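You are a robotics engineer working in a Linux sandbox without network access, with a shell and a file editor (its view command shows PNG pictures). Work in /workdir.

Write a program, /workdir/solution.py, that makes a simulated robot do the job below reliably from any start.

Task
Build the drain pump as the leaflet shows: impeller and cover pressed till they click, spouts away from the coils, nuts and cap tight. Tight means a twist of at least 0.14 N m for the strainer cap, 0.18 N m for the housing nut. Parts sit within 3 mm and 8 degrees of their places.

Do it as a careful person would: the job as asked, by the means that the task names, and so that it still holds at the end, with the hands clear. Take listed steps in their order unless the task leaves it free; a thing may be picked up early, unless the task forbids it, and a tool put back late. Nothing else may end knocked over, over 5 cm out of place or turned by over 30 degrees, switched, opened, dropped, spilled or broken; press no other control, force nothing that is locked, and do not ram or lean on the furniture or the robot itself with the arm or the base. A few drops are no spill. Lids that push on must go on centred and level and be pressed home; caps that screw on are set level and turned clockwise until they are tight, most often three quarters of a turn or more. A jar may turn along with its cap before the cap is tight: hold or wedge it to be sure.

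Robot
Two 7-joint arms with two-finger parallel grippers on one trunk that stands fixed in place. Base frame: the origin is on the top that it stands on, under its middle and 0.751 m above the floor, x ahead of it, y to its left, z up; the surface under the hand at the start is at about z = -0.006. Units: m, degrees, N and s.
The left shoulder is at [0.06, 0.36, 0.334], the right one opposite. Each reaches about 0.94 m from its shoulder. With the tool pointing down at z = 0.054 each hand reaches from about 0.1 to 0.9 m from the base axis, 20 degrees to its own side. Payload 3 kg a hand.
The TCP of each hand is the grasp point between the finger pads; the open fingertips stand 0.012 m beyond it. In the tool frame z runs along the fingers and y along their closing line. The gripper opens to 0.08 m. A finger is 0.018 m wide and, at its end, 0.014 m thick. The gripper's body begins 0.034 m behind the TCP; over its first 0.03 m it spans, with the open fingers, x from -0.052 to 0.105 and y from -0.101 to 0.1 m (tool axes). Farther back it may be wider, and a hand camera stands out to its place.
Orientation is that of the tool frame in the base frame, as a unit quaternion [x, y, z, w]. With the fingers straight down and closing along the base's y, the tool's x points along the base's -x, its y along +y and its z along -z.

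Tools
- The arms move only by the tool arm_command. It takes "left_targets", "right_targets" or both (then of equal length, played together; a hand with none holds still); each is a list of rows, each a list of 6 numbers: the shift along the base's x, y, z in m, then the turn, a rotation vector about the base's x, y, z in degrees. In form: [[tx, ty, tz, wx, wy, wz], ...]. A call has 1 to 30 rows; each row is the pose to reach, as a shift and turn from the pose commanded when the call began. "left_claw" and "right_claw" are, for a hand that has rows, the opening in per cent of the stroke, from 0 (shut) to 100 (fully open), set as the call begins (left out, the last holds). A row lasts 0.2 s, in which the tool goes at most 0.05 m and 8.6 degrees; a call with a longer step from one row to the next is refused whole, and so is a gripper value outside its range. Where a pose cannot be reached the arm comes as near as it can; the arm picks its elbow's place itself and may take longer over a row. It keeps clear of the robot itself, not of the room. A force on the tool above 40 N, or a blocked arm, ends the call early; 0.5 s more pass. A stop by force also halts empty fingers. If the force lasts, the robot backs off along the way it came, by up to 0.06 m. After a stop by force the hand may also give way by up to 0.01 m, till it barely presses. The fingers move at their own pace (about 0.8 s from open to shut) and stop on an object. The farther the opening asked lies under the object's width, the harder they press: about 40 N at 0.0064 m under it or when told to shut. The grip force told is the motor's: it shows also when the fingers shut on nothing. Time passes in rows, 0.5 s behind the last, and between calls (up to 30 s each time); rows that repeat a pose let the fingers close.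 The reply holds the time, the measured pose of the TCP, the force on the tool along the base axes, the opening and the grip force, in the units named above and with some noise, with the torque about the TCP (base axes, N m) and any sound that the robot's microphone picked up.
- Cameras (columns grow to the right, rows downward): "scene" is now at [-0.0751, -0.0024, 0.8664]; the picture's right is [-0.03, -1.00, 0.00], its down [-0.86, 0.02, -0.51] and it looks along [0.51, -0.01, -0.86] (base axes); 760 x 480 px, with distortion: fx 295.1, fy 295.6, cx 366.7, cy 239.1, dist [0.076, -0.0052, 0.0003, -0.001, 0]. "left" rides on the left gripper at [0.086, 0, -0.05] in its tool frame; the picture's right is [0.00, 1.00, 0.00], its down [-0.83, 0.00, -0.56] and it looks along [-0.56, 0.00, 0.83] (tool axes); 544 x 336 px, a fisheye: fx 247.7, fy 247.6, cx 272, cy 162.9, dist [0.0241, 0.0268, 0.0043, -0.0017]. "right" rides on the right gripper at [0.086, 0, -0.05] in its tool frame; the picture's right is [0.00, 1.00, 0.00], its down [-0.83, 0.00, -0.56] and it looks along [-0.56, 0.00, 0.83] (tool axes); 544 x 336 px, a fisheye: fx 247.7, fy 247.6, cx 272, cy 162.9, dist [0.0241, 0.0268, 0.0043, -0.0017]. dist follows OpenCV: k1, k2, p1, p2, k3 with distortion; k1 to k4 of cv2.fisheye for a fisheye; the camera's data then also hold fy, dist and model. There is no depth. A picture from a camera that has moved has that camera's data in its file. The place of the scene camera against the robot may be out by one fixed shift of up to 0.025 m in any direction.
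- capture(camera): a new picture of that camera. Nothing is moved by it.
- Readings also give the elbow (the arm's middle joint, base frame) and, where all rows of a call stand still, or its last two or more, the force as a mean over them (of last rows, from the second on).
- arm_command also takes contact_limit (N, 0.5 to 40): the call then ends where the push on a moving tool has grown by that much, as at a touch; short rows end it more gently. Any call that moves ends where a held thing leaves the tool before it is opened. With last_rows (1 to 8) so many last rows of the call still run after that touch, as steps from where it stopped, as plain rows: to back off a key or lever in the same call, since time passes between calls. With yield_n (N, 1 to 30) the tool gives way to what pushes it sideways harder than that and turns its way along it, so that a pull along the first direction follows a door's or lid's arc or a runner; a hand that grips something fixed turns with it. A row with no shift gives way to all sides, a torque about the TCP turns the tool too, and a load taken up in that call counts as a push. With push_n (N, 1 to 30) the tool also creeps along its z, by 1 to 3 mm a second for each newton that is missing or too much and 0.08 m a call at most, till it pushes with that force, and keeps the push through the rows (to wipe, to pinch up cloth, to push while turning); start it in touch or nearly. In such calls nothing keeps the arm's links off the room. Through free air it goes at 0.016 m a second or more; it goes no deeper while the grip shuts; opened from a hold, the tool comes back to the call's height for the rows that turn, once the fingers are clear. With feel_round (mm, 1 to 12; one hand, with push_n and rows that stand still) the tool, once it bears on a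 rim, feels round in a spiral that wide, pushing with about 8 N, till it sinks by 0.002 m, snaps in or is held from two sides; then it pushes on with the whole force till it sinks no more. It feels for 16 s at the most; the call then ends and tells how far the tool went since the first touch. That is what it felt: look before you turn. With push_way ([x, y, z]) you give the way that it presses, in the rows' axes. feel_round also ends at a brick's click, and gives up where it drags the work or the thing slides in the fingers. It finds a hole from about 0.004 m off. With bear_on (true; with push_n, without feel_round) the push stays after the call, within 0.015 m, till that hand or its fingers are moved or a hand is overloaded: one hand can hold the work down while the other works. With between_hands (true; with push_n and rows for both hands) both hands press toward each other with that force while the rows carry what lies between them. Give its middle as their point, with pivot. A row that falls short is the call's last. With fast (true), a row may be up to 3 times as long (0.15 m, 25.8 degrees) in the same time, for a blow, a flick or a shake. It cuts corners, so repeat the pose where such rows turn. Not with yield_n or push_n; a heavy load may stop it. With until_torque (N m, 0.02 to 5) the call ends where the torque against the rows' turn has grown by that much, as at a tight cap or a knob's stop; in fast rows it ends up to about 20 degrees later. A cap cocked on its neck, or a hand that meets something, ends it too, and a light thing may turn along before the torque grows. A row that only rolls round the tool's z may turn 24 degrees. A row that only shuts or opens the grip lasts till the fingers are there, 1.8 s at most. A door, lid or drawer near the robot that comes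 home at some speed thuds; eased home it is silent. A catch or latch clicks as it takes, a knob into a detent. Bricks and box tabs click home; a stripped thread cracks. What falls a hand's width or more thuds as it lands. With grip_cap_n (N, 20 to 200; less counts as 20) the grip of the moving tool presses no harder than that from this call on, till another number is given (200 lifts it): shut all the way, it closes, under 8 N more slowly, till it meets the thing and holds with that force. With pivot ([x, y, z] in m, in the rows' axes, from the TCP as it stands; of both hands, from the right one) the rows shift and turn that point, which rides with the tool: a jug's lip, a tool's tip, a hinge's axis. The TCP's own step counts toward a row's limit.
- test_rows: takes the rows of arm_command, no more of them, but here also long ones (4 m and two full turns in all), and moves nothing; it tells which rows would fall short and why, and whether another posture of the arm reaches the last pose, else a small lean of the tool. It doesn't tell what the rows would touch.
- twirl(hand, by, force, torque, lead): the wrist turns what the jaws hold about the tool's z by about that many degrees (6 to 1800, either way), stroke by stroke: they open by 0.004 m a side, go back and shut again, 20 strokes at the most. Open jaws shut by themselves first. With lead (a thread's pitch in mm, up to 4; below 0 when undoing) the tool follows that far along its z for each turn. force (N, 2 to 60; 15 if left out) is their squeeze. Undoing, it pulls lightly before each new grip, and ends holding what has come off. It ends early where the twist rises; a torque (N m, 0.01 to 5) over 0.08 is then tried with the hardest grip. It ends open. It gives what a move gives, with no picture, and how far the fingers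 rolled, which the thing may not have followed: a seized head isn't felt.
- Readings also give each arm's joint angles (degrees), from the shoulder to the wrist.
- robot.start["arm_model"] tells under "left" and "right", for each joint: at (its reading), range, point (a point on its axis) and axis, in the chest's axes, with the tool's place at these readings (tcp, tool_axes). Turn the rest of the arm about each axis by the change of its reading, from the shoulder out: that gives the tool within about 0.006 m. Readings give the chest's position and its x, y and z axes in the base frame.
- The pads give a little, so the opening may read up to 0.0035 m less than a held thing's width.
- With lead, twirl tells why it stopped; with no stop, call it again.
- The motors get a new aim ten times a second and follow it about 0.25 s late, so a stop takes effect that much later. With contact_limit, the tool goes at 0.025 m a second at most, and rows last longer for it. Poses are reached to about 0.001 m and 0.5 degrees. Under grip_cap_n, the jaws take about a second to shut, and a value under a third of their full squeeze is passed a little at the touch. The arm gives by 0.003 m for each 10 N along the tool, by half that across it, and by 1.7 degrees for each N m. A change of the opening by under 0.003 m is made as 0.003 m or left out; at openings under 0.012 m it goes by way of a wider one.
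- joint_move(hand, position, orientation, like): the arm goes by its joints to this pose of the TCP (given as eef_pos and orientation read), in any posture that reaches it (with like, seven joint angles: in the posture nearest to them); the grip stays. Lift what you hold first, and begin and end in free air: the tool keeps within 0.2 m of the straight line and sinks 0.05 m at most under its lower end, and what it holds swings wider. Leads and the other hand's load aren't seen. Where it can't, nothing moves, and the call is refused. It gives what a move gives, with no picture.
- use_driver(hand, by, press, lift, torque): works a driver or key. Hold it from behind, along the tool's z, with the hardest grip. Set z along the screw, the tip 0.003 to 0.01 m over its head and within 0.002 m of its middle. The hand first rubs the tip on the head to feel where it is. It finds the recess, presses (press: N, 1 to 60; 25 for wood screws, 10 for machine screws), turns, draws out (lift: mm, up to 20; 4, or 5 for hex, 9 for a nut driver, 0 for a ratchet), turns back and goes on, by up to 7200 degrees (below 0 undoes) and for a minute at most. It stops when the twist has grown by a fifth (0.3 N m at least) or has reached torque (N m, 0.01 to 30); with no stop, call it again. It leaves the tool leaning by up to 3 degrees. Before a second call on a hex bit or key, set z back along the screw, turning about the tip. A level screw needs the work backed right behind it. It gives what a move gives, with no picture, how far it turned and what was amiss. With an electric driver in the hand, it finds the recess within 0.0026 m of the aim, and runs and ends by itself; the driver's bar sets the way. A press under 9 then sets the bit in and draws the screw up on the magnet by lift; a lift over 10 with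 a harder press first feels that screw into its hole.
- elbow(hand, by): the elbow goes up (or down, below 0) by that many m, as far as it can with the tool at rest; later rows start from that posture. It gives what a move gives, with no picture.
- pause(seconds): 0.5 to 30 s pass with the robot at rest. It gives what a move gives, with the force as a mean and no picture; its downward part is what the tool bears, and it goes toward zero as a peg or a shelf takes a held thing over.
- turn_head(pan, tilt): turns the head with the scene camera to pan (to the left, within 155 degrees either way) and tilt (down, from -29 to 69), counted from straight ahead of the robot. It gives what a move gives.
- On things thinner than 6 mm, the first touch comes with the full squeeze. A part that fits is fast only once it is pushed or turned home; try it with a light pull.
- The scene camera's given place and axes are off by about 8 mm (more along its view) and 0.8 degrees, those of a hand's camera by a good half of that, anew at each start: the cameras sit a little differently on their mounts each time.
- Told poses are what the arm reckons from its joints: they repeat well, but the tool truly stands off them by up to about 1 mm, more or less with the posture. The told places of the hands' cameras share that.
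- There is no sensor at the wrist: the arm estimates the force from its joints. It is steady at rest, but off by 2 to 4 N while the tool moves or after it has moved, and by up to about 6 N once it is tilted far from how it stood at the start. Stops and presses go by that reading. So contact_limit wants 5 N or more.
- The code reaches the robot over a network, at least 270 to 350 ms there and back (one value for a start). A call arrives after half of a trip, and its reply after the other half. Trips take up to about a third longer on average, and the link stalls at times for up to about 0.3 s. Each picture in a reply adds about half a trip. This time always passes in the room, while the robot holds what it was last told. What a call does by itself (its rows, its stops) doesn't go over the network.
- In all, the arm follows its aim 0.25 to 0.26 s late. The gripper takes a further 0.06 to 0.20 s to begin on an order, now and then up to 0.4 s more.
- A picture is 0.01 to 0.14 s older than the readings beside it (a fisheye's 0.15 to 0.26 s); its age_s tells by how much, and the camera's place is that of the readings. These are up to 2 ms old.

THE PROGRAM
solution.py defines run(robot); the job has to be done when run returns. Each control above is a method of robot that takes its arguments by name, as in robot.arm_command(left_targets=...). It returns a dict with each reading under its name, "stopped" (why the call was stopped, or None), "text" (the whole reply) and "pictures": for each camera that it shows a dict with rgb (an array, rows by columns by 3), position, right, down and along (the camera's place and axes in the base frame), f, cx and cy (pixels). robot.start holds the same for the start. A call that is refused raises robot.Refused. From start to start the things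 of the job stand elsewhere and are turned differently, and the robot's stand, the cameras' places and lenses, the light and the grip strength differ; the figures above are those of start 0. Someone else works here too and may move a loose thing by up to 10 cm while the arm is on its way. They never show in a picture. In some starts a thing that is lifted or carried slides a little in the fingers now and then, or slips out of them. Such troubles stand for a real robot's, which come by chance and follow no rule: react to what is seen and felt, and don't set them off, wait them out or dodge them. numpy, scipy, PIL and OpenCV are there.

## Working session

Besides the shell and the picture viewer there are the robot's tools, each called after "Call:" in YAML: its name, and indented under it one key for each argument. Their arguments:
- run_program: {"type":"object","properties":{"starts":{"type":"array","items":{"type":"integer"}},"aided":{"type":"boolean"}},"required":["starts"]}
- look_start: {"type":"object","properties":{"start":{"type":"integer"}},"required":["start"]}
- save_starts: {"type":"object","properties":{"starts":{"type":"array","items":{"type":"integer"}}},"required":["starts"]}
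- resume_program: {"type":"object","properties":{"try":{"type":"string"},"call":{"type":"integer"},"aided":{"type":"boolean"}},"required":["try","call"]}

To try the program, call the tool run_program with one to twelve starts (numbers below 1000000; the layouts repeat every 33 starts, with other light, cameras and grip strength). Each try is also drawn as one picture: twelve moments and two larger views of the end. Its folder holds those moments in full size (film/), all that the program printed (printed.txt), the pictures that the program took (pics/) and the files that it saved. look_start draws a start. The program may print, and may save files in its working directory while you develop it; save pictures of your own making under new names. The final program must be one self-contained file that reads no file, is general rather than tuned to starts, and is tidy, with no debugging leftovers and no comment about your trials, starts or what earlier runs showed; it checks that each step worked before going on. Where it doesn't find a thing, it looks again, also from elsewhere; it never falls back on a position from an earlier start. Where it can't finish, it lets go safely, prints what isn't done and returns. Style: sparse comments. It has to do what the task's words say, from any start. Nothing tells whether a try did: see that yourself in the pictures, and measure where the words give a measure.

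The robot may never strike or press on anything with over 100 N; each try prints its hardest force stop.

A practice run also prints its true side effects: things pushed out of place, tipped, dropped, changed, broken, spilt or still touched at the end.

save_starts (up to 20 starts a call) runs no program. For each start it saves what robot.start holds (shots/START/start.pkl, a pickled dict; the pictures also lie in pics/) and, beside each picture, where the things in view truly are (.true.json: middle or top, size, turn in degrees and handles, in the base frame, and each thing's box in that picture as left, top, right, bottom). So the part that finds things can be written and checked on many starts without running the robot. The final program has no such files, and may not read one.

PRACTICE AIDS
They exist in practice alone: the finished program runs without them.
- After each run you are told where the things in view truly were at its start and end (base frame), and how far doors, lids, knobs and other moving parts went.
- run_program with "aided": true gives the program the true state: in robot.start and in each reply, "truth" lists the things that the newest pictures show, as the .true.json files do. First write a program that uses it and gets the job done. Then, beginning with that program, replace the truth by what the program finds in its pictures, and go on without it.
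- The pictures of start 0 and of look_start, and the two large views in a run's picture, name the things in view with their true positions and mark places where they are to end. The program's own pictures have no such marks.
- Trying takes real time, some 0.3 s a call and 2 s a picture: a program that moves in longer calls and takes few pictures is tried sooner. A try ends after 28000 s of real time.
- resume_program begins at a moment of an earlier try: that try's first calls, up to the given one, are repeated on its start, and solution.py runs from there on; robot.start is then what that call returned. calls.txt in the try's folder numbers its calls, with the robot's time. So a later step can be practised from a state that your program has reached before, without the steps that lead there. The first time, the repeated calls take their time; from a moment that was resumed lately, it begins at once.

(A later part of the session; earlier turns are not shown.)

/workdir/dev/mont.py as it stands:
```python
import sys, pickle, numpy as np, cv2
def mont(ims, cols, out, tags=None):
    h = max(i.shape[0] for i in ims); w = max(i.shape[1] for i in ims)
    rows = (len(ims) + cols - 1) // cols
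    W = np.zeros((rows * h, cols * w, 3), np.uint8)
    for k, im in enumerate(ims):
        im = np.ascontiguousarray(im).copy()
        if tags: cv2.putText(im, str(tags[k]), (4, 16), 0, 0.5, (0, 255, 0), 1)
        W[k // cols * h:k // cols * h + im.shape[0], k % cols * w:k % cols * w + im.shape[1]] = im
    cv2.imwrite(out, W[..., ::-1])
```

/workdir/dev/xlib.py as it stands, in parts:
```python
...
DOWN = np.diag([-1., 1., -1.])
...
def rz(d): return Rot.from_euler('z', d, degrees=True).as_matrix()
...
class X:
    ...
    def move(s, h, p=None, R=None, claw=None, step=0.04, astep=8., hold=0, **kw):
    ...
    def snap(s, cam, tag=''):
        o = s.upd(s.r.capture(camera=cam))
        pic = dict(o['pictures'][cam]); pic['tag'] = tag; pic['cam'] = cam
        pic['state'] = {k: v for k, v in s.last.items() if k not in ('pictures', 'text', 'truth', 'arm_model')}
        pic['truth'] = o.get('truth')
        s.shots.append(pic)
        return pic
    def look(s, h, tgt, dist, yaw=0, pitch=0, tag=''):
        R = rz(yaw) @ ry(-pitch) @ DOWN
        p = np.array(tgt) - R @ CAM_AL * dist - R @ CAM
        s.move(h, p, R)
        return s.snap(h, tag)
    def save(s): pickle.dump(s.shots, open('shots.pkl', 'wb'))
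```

View /workdir/v/a.png

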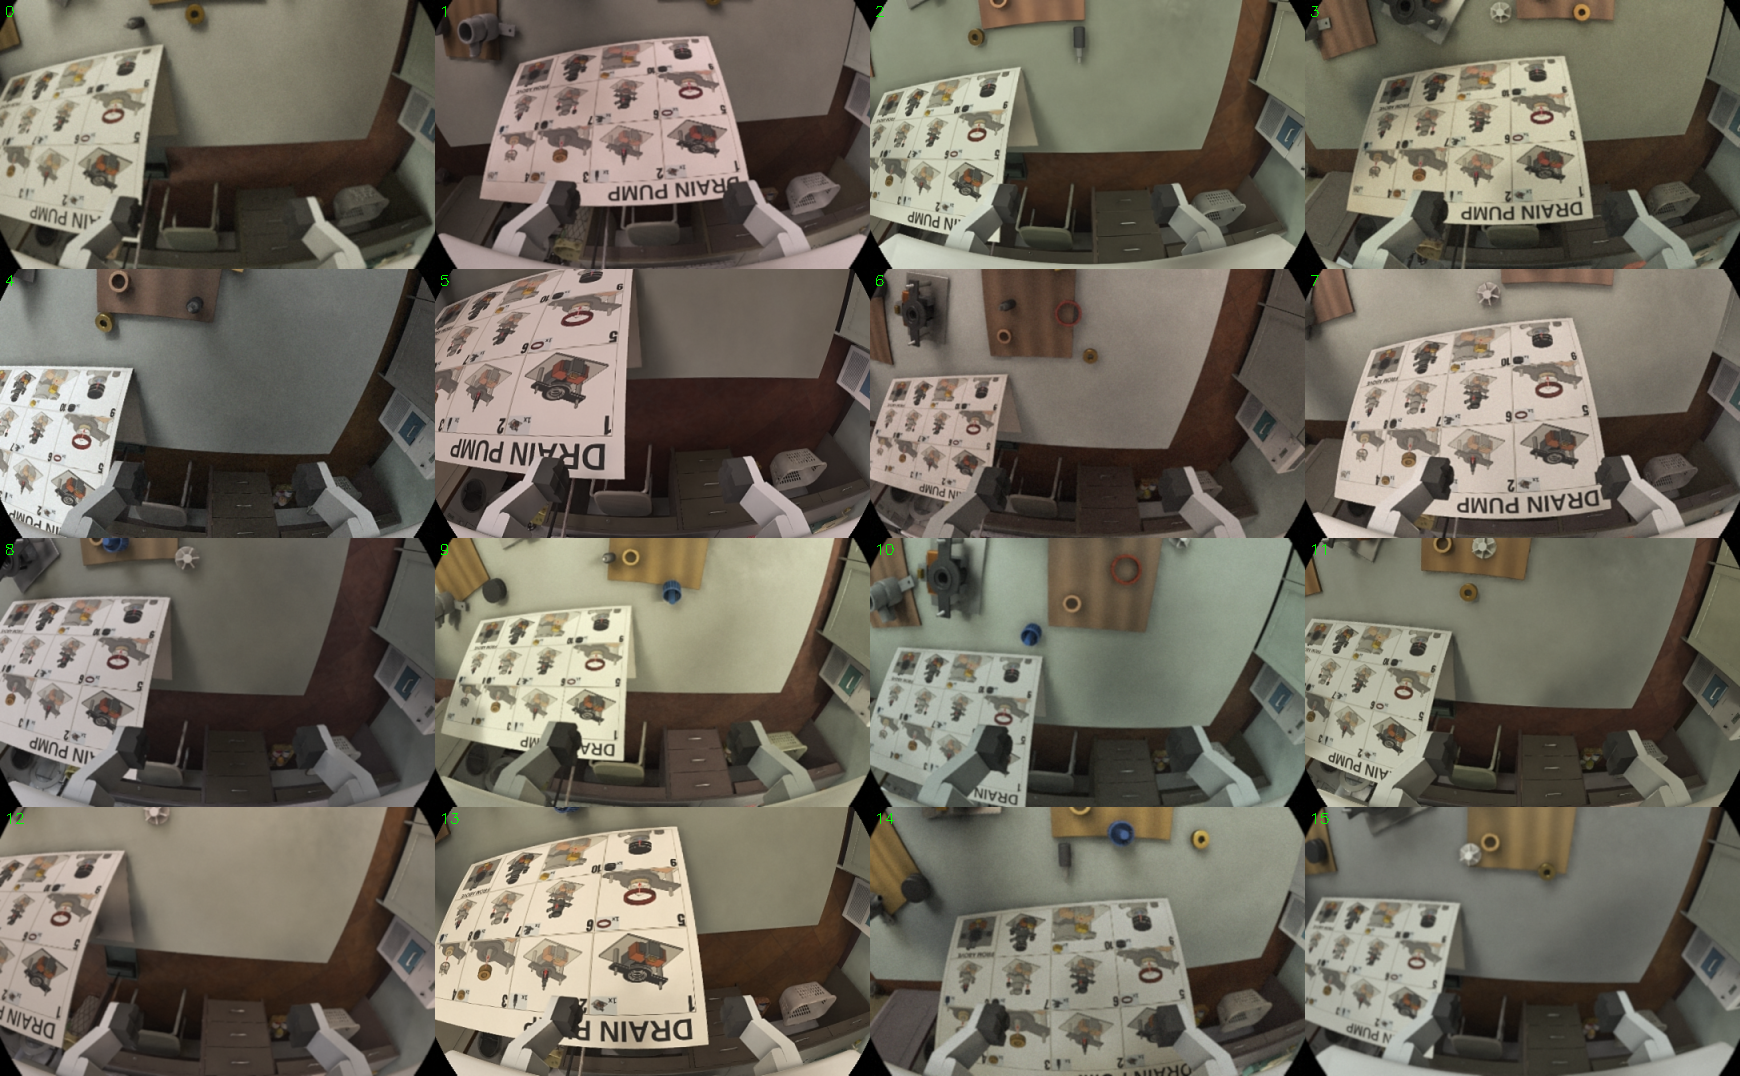

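```bash
cd /workdir; cat > dev/e2.py <<'EOF'
def run(robot):
    x = X(robot)
    T = {k: np.array(v['centre']) for k, v in x.truth.items()}
    x.move('left', [0.40, 0.42, 0.33], DOWN)
    x.move('right', [0.40, -0.42, 0.33], DOWN)
    c = T['pump leaflet']
    for h, s in (('left', 1), ('right', -1)):
        for yaw, pitch, d in ((0, 10, .3), (-40, 10, .3), (-70, -10, .33), (-90, -34, .35), (-30, -34, .35), (30, -20, .33), (45, 10, .3), (0, 25, .25), (0, -15, .28)):
            x.look(h, c + [-.02, 0, -.02], d, yaw * s, pitch, 'cal')
        x.move(h, [0.40, 0.1 * s, 0.33], DOWN)
        m = T['pump motor'] + [0, 0, .01]
        for yaw, pitch, d in ((45, 0, .17), (0, 0, .17), (0, -30, .15), (-45, 0, .17), (-45, 25, .19), (-90, 25, .19), (-90, 0, .17), (-90, -30, .15), (-135, 0, .17), (-180, 0, .17), (-180, -25, .15), (-225, 0, .17)):
            x.look(h, m, d, yaw * s, pitch, 'motor')
            print(h, yaw, pitch, x.last[h + '_joint angles'])
        x.move(h, m + [0, 0, .2], rz(-120 * s) @ DOWN)
        x.move(h, m + [0, 0, .2], DOWN)
        names = ['brass bearing', 'red pump seal', 'yellow terminal cover', 'white impeller', 'magnet rotor', 'blue strainer'] if s > 0 else ['pump housing', 'strainer cap', 'housing nut0']
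        for n in names:
            d0 = {'pump housing': .18, 'blue strainer': .145, 'strainer cap': .14}.get(n, .135)
            views = ((30, 0), (0, -28), (-45, 0), (-60, 22), (-120, 0), (-60, -10))
            if n == 'pump housing': views = ((45, 0), (0, 0), (0, -30), (0, 15), (-45, 25), (-90, 25), (-90, -30), (-135, 0), (-180, -10), (-220, -10), (-110, -10))
            for yaw, pitch in views:
                x.look(h, T[n], d0 + (.02 if pitch > 10 else 0), yaw * s, pitch, n)
            x.move(h, T[n] + [0, 0, .15], DOWN)
        x.move(h, [0.40, 0.42 * s, 0.33], DOWN)
    g = np.array([0.36, -0.1, 0.25])
    x.move('right', g, DOWN)
    x.look('left', g + [0, 0, .03], .27, -90, 56, 'grip')
    for yaw in (45, 90, 180):
        x.move('right', g, rz(yaw) @ DOWN); x.snap('left', 'grip')
    x.move('right', g, rz(90) @ DOWN, claw=0, hold=3); x.snap('left', 'grip'); x.snap('right', 'closed')
    x.look('left', g + [0, 0, -.005], .17, -90, 70, 'grip')
    x.move('right', g, rz(90) @ DOWN, claw=40, hold=4); x.snap('left', 'grip'); x.snap('right', 'half')
    x.save()
EOF
cat dev/xlib.py dev/e2.py > solution.py
```

```text
(no output)
```

Call:
run_program:
  starts: [31]
  aided: true

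```text
start 31: the program ran to its end; ended at 307 s after 238 calls; force stops 0; side effects: none; picture: runs/004_start31/film.png
truly, at the start (base frame, m): pump motor middle [0.288, 0.076, 0.04], turned -2.0 degrees; magnet rotor middle [0.476, 0.372, 0.01], turned 95.0 degrees; brass bearing middle [0.276, 0.183, 0.014], turned 78.0 degrees; red pump seal middle [0.265, 0.255, 0.012], turned 137.0 degrees; pump housing middle [0.419, -0.158, 0.047], turned -67.0 degrees; blue strainer middle [0.377, 0.4, 0.025], turned -108.0 degrees; white impeller middle [0.466, 0.21, 0.013], turned 91.0 degrees; strainer cap middle [0.229, -0.179, 0.021], turned 9.0 degrees; housing nut middle [0.277, -0.288, 0.019], turned 40.0 degrees; housing nut middle [0.096, -0.215, 0.011], turned -31.0 degrees; yellow terminal cover middle [0.337, 0.255, 0.017], turned -36.0 degrees; pump leaflet middle [0.649, 0.004, 0.132], turned -89.0 degrees; housing board middle [0.363, -0.221, 0.004], turned -84.0 degrees; rotor board middle [0.325, 0.272, 0.01], turned -89.0 degrees
truly, at the end (base frame, m): pump motor middle [0.288, 0.076, 0.04], turned -2.0 degrees; magnet rotor middle [0.476, 0.372, 0.01], turned 95.0 degrees; brass bearing middle [0.276, 0.183, 0.014], turned 78.0 degrees; pump housing middle [0.419, -0.158, 0.047], turned -67.0 degrees; blue strainer middle [0.377, 0.4, 0.025], turned -108.0 degrees; white impeller middle [0.466, 0.21, 0.013], turned 91.0 degrees; strainer cap middle [0.229, -0.179, 0.021], turned 9.0 degrees; housing nut middle [0.277, -0.288, 0.019], turned 40.0 degrees; housing nut middle [0.096, -0.215, 0.011], turned -31.0 degrees; housing board middle [0.363, -0.221, 0.004], turned -84.0 degrees; pump leaflet middle [0.649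, 0.004, 0.132], turned -89.0 degrees; rotor board middle [0.325, 0.272, 0.01], turned -89.0 degrees
left 45 0 [22.3, -9.3, 33.0, 162.1, 12.0, 26.6, 89.3]
left 0 0 [28.3, -10.1, 26.6, 163.7, 9.9, 25.5, 45.3]
left 0 -30 [23.0, 10.1, 16.5, 142.0, 20.2, 53.8, 24.1]
left -45 0 [30.7, -10.6, 23.2, 164.2, 9.3, 25.6, 0.1]
left -45 25 [13.6, -18.5, 65.4, 168.9, 122.1, 2.7, -85.6]
left -90 25 [5.5, -21.0, 44.2, 171.3, 84.7, 30.5, -118.3]
left -90 0 [-11.6, -21.6, 70.8, 161.5, 39.8, 32.7, -67.1]
left -90 -30 [-48.0, -33.6, 111.1, 138.6, 19.4, 58.1, -45.6]
left -135 0 [-2.1, -14.0, 57.7, 161.9, 26.3, 28.0, -103.7]
left -180 0 [5.0, -10.4, 48.9, 161.1, 17.5, 26.8, -142.4]
left -180 -25 [-12.0, -24.6, 86.4, 172.5, 6.4, 2.6, -110.5]
left -225 0 [21.2, -8.0, 32.0, 160.9, 10.8, 26.2, -182.1]
right 45 0 [51.2, 10.0, 12.1, 138.3, -4.8, 32.3, 112.3]
right 0 0 [45.1, 9.4, 17.6, 139.8, -4.3, 31.5, 65.8]
right 0 -30 [35.1, 24.3, 17.2, 121.0, 19.4, 56.3, 38.7]
right -45 0 [42.2, 8.8, 20.0, 140.6, -5.6, 31.5, 21.2]
right -45 25 [50.4, 3.2, 4.8, 152.0, -89.3, 4.6, 98.8]
right -90 25 [23.8, 15.5, 17.7, 136.4, -129.7, -18.6, 83.2]
right -90 0 [73.5, 23.6, -22.9, 118.9, -149.8, -32.8, 118.6]
right -90 -30 [73.6, 23.7, -22.8, 118.9, -149.7, -32.6, 118.7]
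right -135 0 [70.9, 23.9, -19.2, 117.9, -153.3, -32.6, 118.6]
right -180 0 [60.4, 24.1, -5.9, 115.7, -163.4, -32.4, 117.9]
right -180 -25 [66.4, 25.0, -10.5, 115.0, -164.8, -32.9, 114.4]
right -225 0 [66.7, 25.2, -10.5, 114.9, -164.8, -32.7, 107.0]
```

```bash
cd /workdir; python -c "
import sys; sys.path.insert(0,'dev')
from mont import *
S=pickle.load(open('runs/004_start31/shots.pkl','rb'))
print([(i,s['tag']) for i,s in enumerate(S) if i==0 or S[i-1]['tag']!=s['tag']])
I=[i for i,s in enumerate(S) if s['tag'] in ('grip','closed','half')]
f=lambda s: cv2.resize(s['rgb'][::-1,::-1][0:336,110:434],None,fx=1.7,fy=1.7,interpolation=cv2.INTER_CUBIC)
mont([f(S[i]) for i in I],3,'v/a.png',I)
I=[i for i,s in enumerate(S) if s['tag']=='motor'][:12]
f=lambda s: cv2.resize(s['rgb'][::-1,::-1][40:320,130:414],None,fx=1.7,fy=1.7,interpolation=cv2.INTER_CUBIC)
mont([f(S[i]) for i in I],4,'v/b.png',I)
"
```

```text
[(0, 'cal'), (9, 'motor'), (21, 'brass bearing'), (27, 'red pump seal'), (33, 'yellow terminal cover'), (39, 'white impeller'), (45, 'magnet rotor'), (51, 'blue strainer'), (57, 'cal'), (66, 'motor'), (78, 'pump housing'), (89, 'strainer cap'), (95, 'housing nut0'), (101, 'grip'), (106, 'closed'), (107, 'grip'), (109, 'half')]
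```

View /workdir/v/a.png

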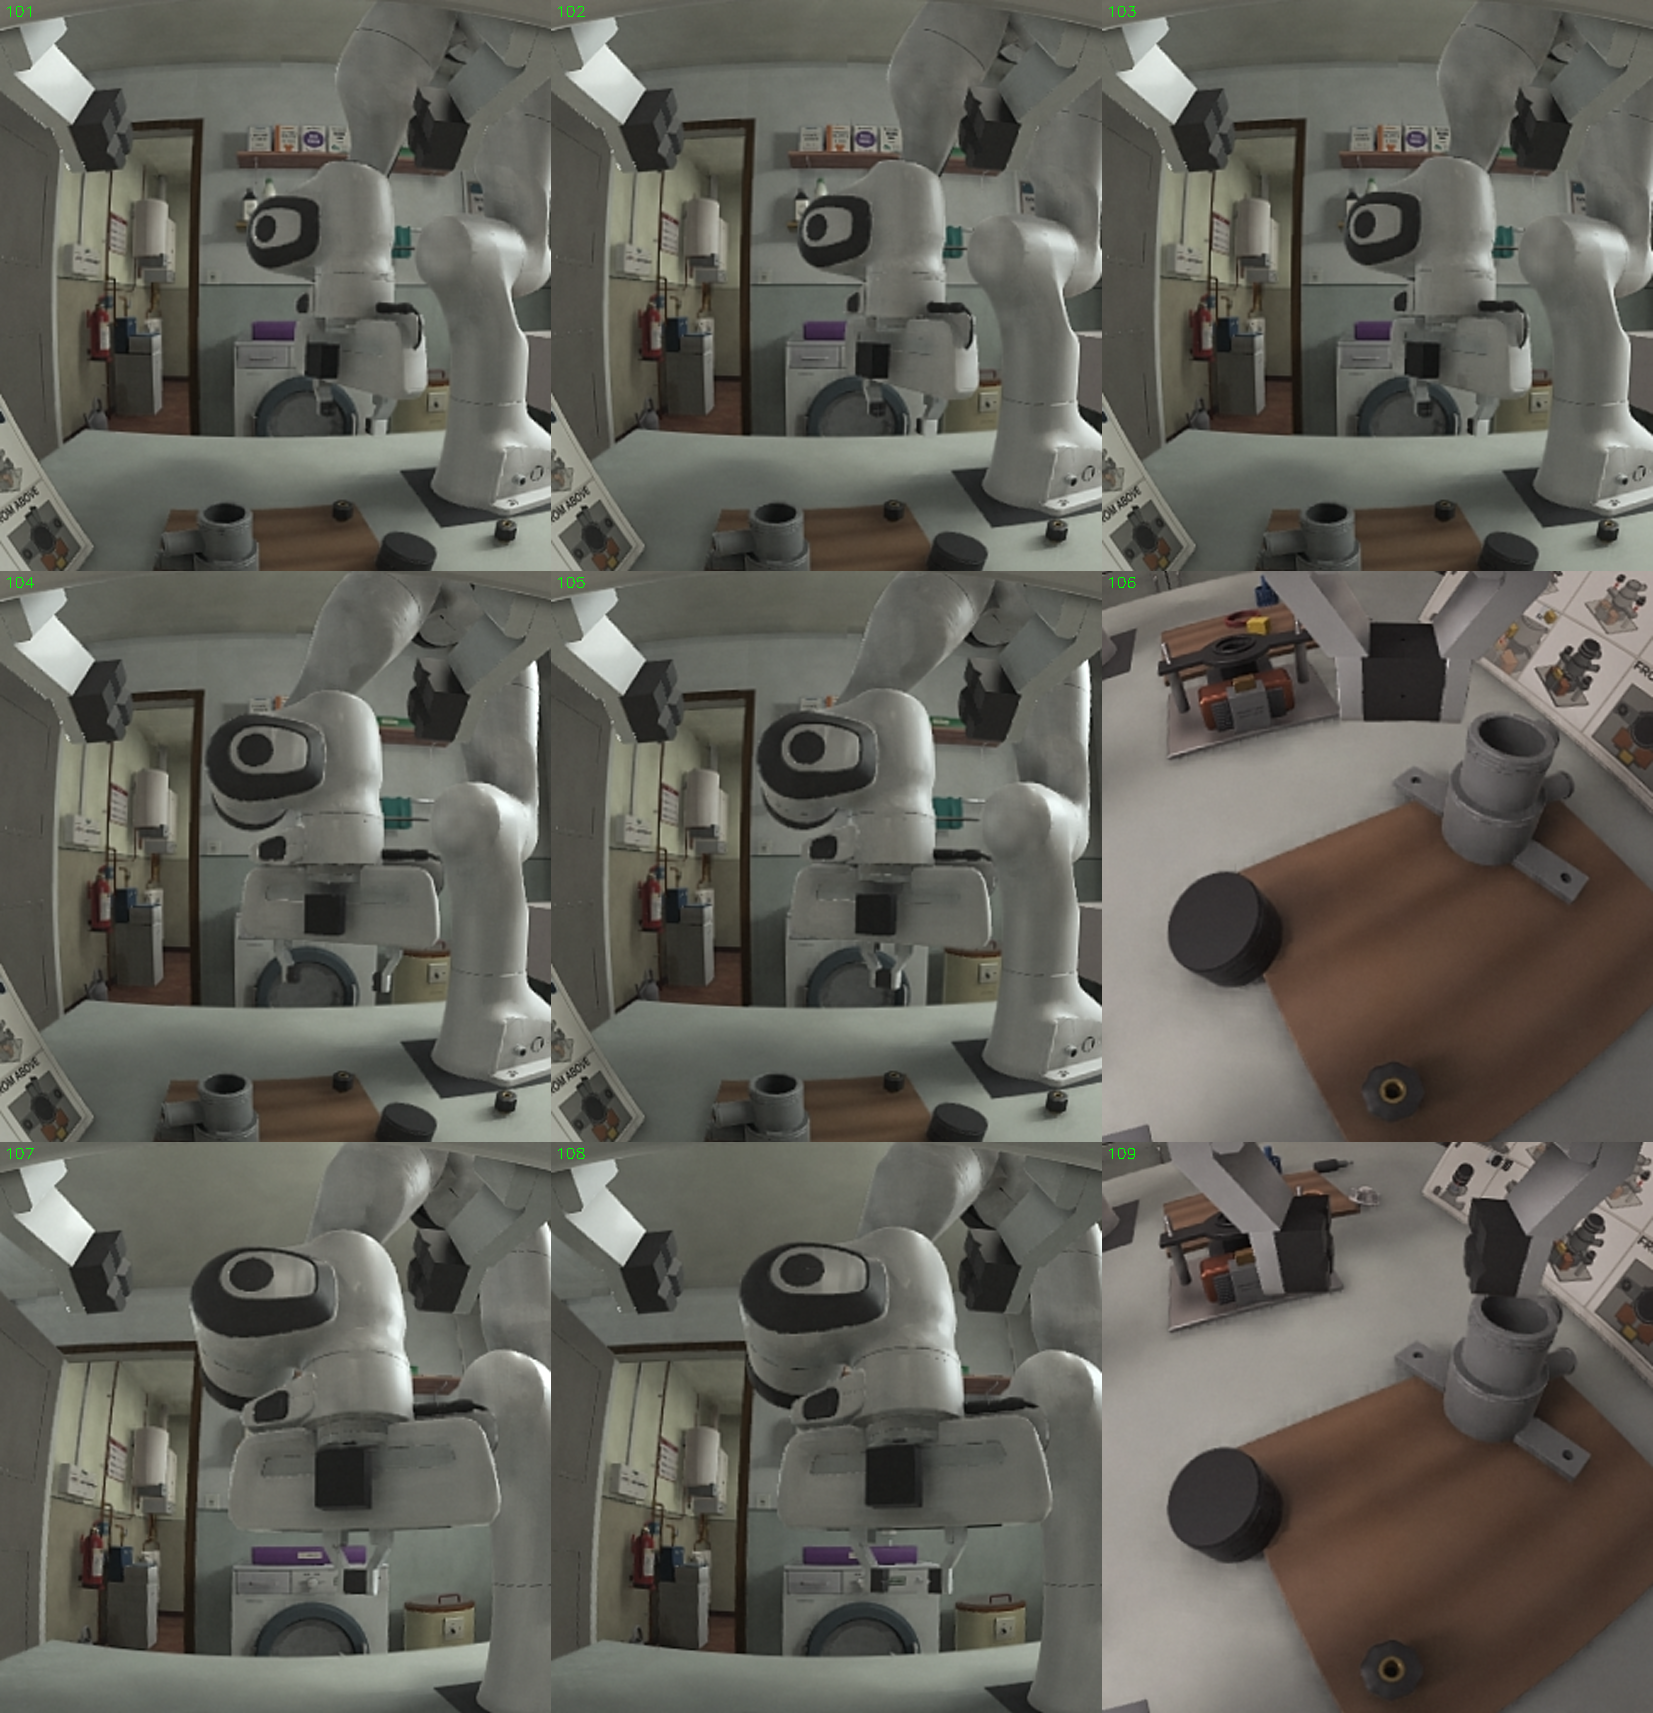

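View /workdir/v/b.png

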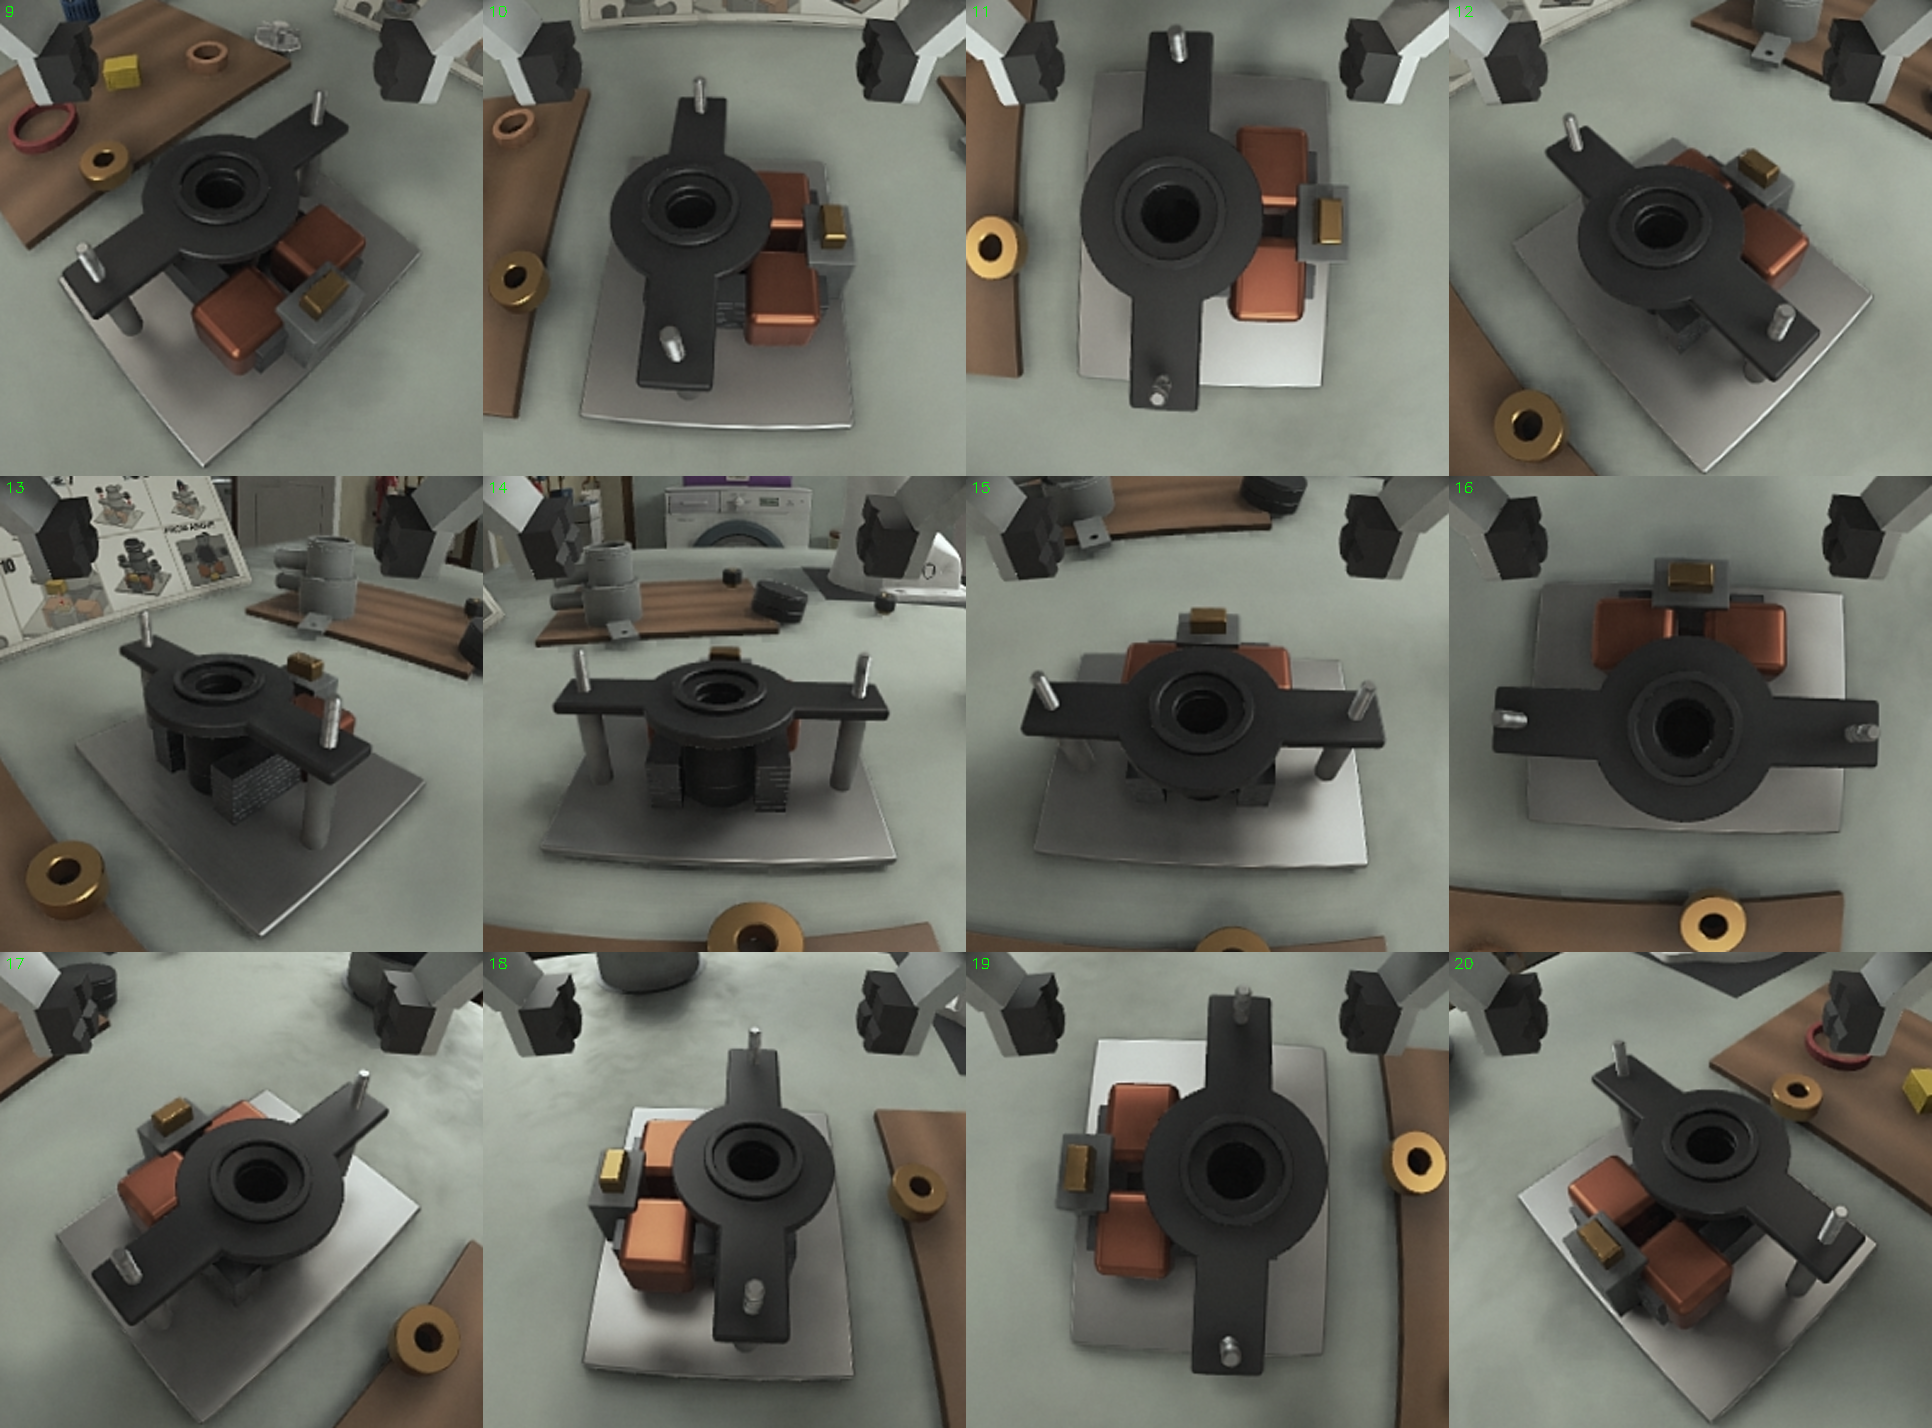

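```bash
cd /workdir; python -c "
import sys; sys.path.insert(0,'dev')
from mont import *
S=pickle.load(open('runs/004_start31/shots.pkl','rb'))
I=list(range(21,57))
f=lambda s: cv2.resize(s['rgb'][::-1,::-1][173-68:173+62,272-60:272+70],None,fx=2.1,fy=2.1,interpolation=cv2.INTER_CUBIC)
mont([f(S[i]) for i in I],6,'v/a.png',I)
"
```

```text
(no output)
```

View /workdir/v/a.png

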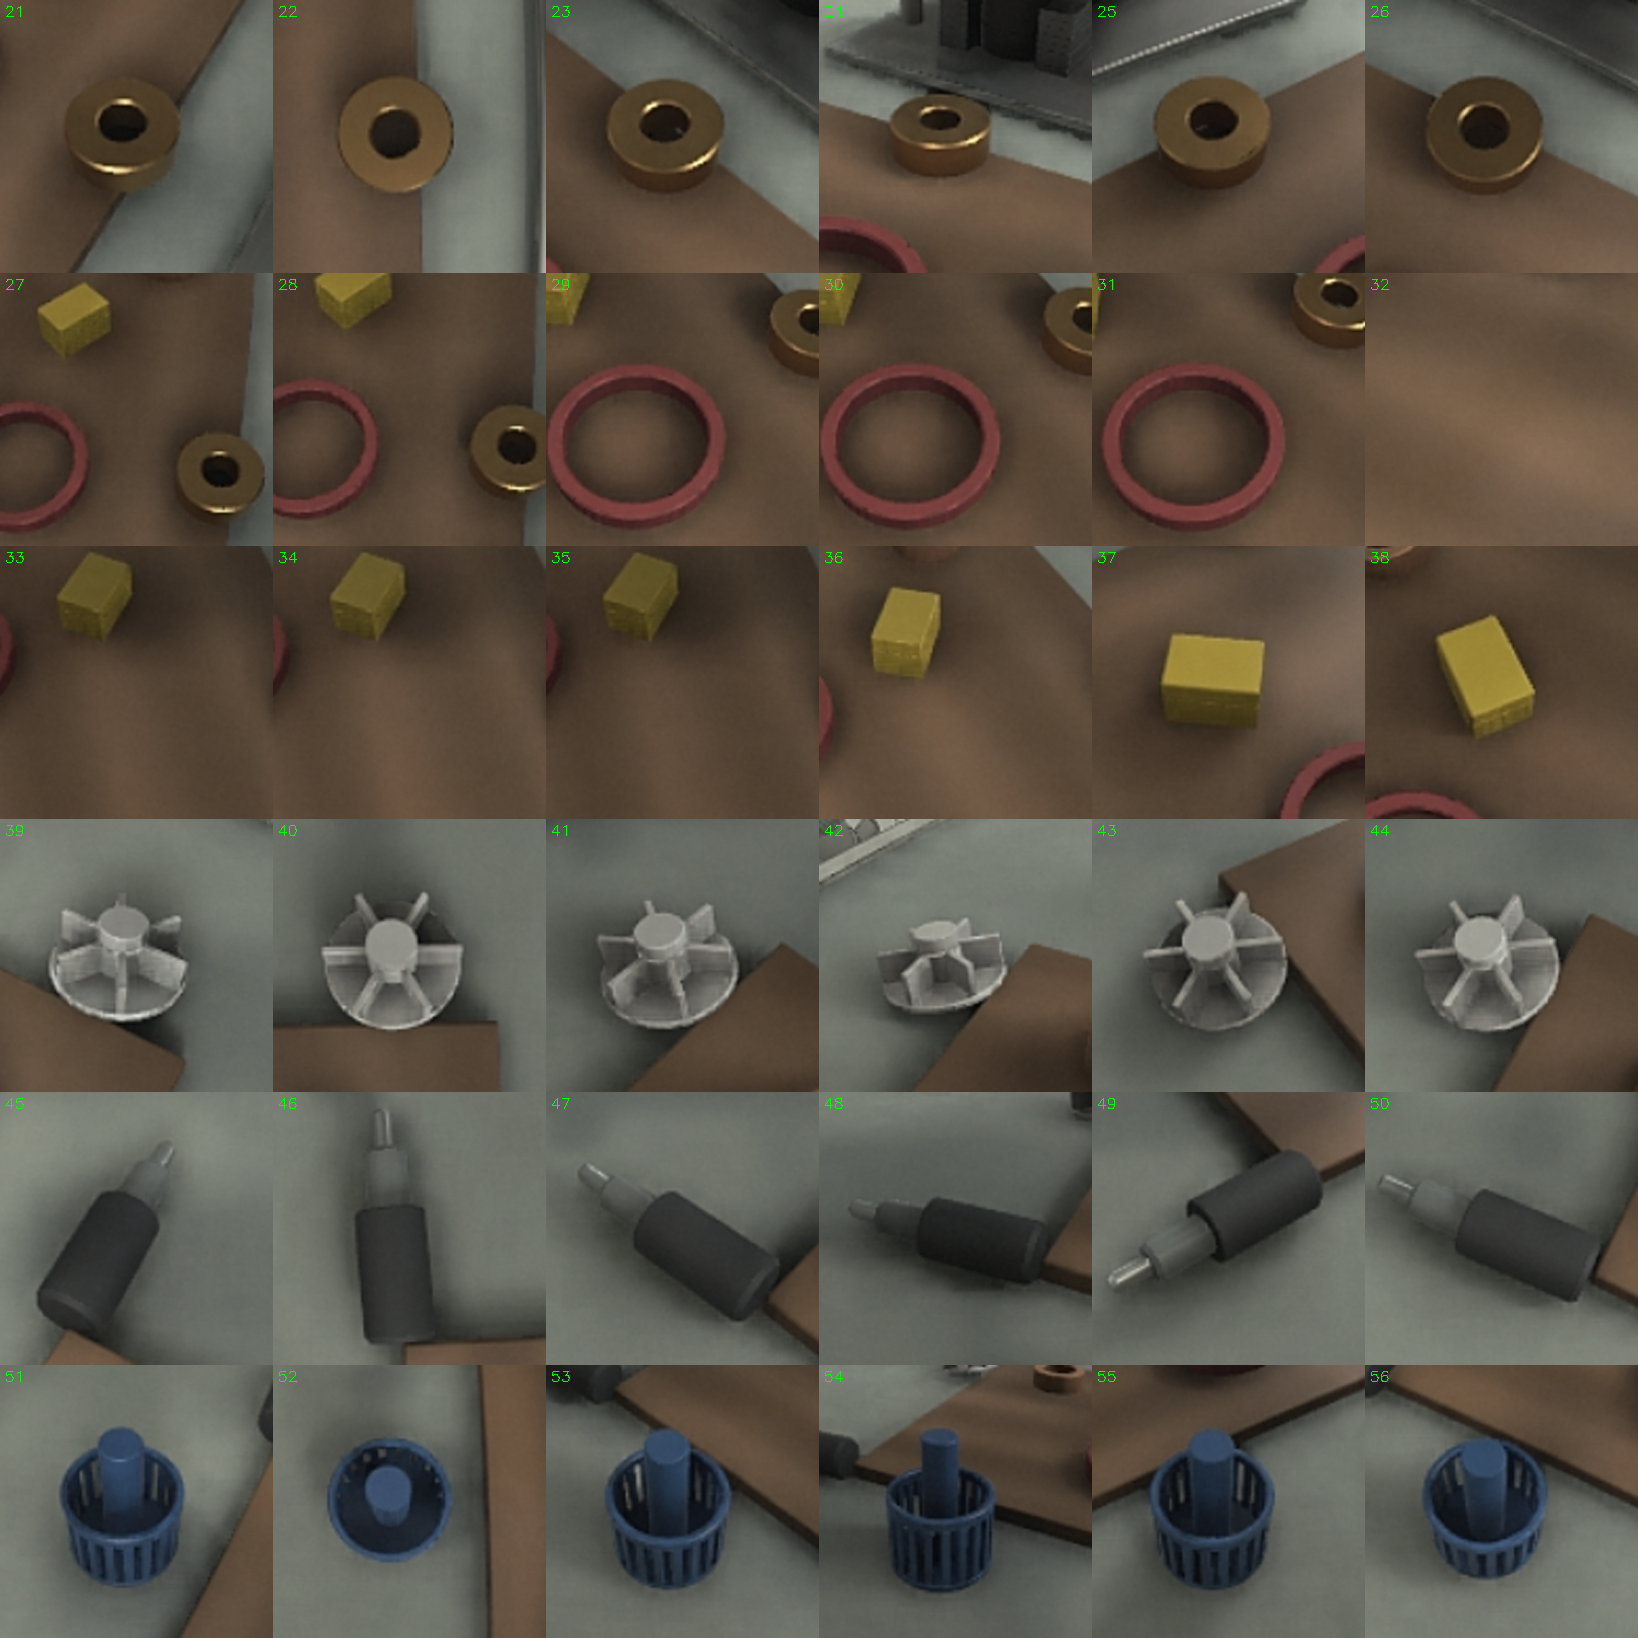

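```bash
cd /workdir; python -c "
import sys; sys.path.insert(0,'dev')
from mont import *
S=pickle.load(open('runs/004_start31/shots.pkl','rb'))
for i in (26,27,29,32,35,37): print(i,S[i]['state']['left_joint angles'],S[i]['state']['left_eef_pos'],S[i]['state']['left_orientation'])
print({k:v for k,v in S[21].items() if k not in('rgb','truth','state')})
I=list(range(78,101))
f=lambda s: cv2.resize(s['rgb'][::-1,::-1],None,fx=.7,fy=.7,interpolation=cv2.INTER_AREA)
mont([f(S[i]) for i in I[::2]],4,'v/a.png',I[::2])
"; python -c "
from PIL import Image; print(Image.open('/workdir/runs/004_start31/film.png').size)"
```

```text
26 [-42.8, -24.3, 100.1, 164.4, 49.4, 31.1, -50.5] [0.2858, 0.1645, 0.0731] [0.496, 0.865, 0.043, -0.071]
27 [-22.9, -87.2, 90.5, 173.7, 90.0, 87.2, -3.4] [0.2763, 0.2176, 0.1222] [-0.115, 0.993, 0.002, -0.001]
29 [-30.4, -62.5, 94.3, 173.7, 89.9, 63.7, -50.4] [0.2763, 0.24, 0.085] [0.238, 0.971, -0.001, -0.015]
32 [-35.0, -60.6, 99.3, 169.2, 82.1, 61.6, -76.8] [0.2752, 0.2375, 0.0703] [0.496, 0.864, 0.039, -0.076]
35 [-33.9, -94.1, 96.0, 171.1, 93.2, 95.1, -36.3] [0.2947, 0.25, 0.1045] [0.097, 0.995, 0.017, -0.03]
37 [-47.8, -59.1, 97.7, 165.8, 88.9, 58.1, -151.1] [0.3327, 0.2457, 0.0789] [0.866, 0.501, 0.001, -0.002]
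{'position': array([0.2105, 0.1449, 0.1279]), 'right': array([-0.4979,  0.8672,  0.001 ]), 'down': array([0.7185, 0.412 , 0.5605]), 'along': array([ 0.4856,  0.2798, -0.8282]), 'f': 247.7, 'cx': 272.0, 'cy': 162.9, 'fy': 247.6, 'dist': array([ 0.0241,  0.0268,  0.0043, -0.0017]), 'model': 'fisheye', 'age_s': 0.171, 'tag': 'brass bearing', 'cam': 'left'}
(1280, 1000)
```

View /workdir/runs/004_start31/film.png

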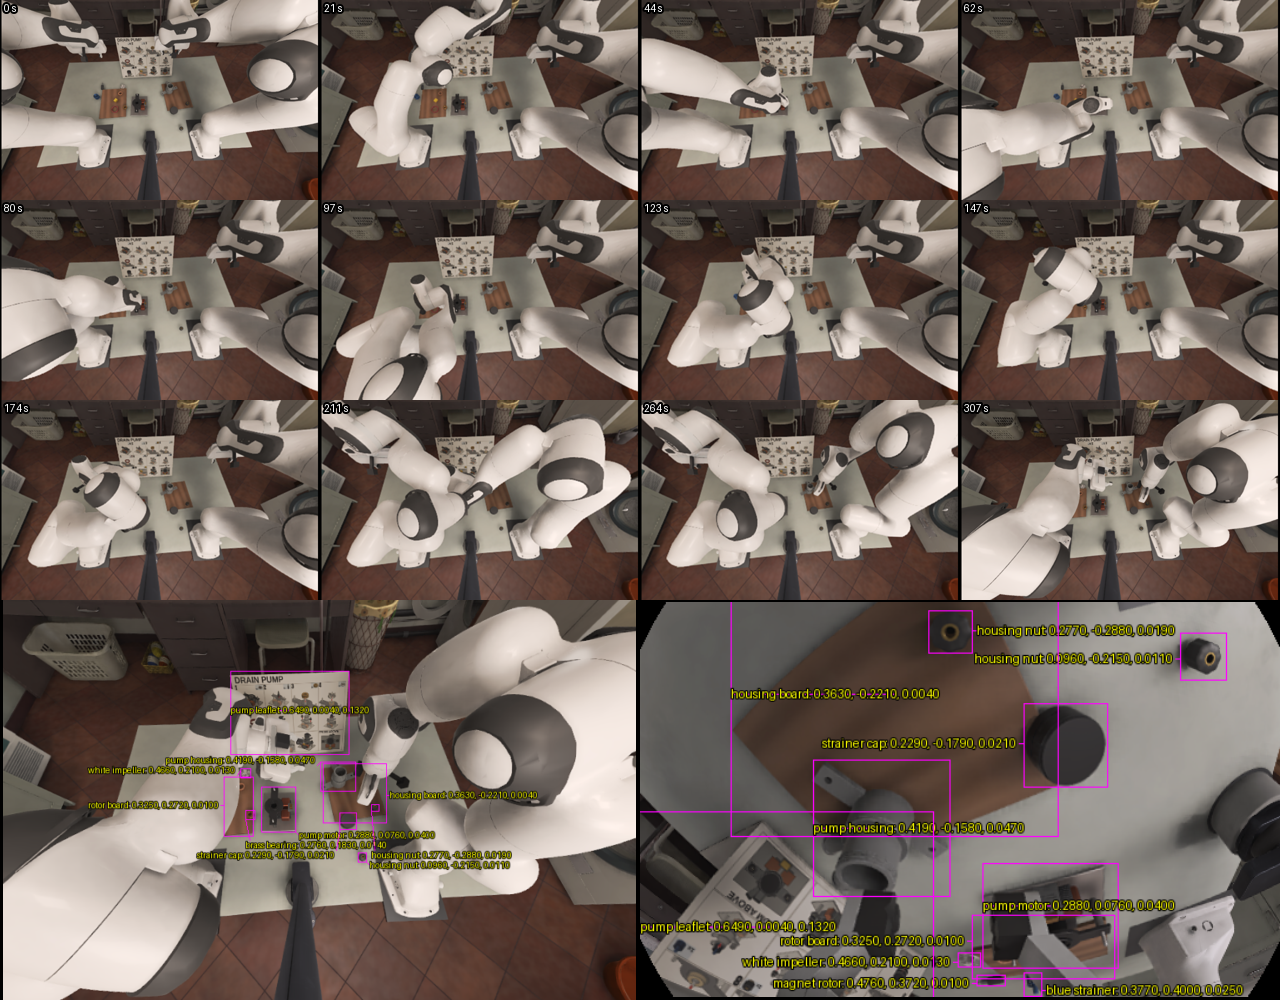

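```bash
cd /workdir; cat > dev/truth.py <<'EOF'
import json, numpy as np
def truth(s):
    out = []
    for c in ('scene', 'left', 'right'):
        for t in json.load(open(f'/workdir/shots/{s % 33}/pics/000_{c}.true.json'))['things']:
            if not any(o['name'] == t['name'] and o['centre'] == t['centre'] for o in out): out.append(t)
    return out
EOF
python -c "
import sys; sys.path.insert(0,'dev')
from truth import *
import cv2
im=np.full((800,1500,3),255,np.uint8)
P=lambda x,y:(int(750-y*1000),int(700-x*1000))
for s in (1,-1):
    for r in (90,200,270,780): cv2.circle(im,P(.06,.36*s),r,(0,0,0),1)
col=dict(motor=(0,0,0),rotor=(128,128,128),bearing=(0,140,200),seal=(0,0,255),housing=(200,0,200),strainer=(255,0,0),impeller=(200,200,0),cap=(0,100,0),nut=(0,200,0),cover=(0,200,230),leaflet=(100,100,255))
for s in range(33):
    for t in truth(s):
        n=t['name'].split()[-1]
        if n=='board': continue
        c=t['centre']
        cv2.circle(im,P(*c[:2]),8 if t['tilt']>60 else 4,col[n],-1); cv2.putText(im,f'{n[:3]}{s}',P(c[0],c[1]-.008),0,.35,col[n],1)
cv2.imwrite('v/a.png',im)
"
```

```text
(no output)
```

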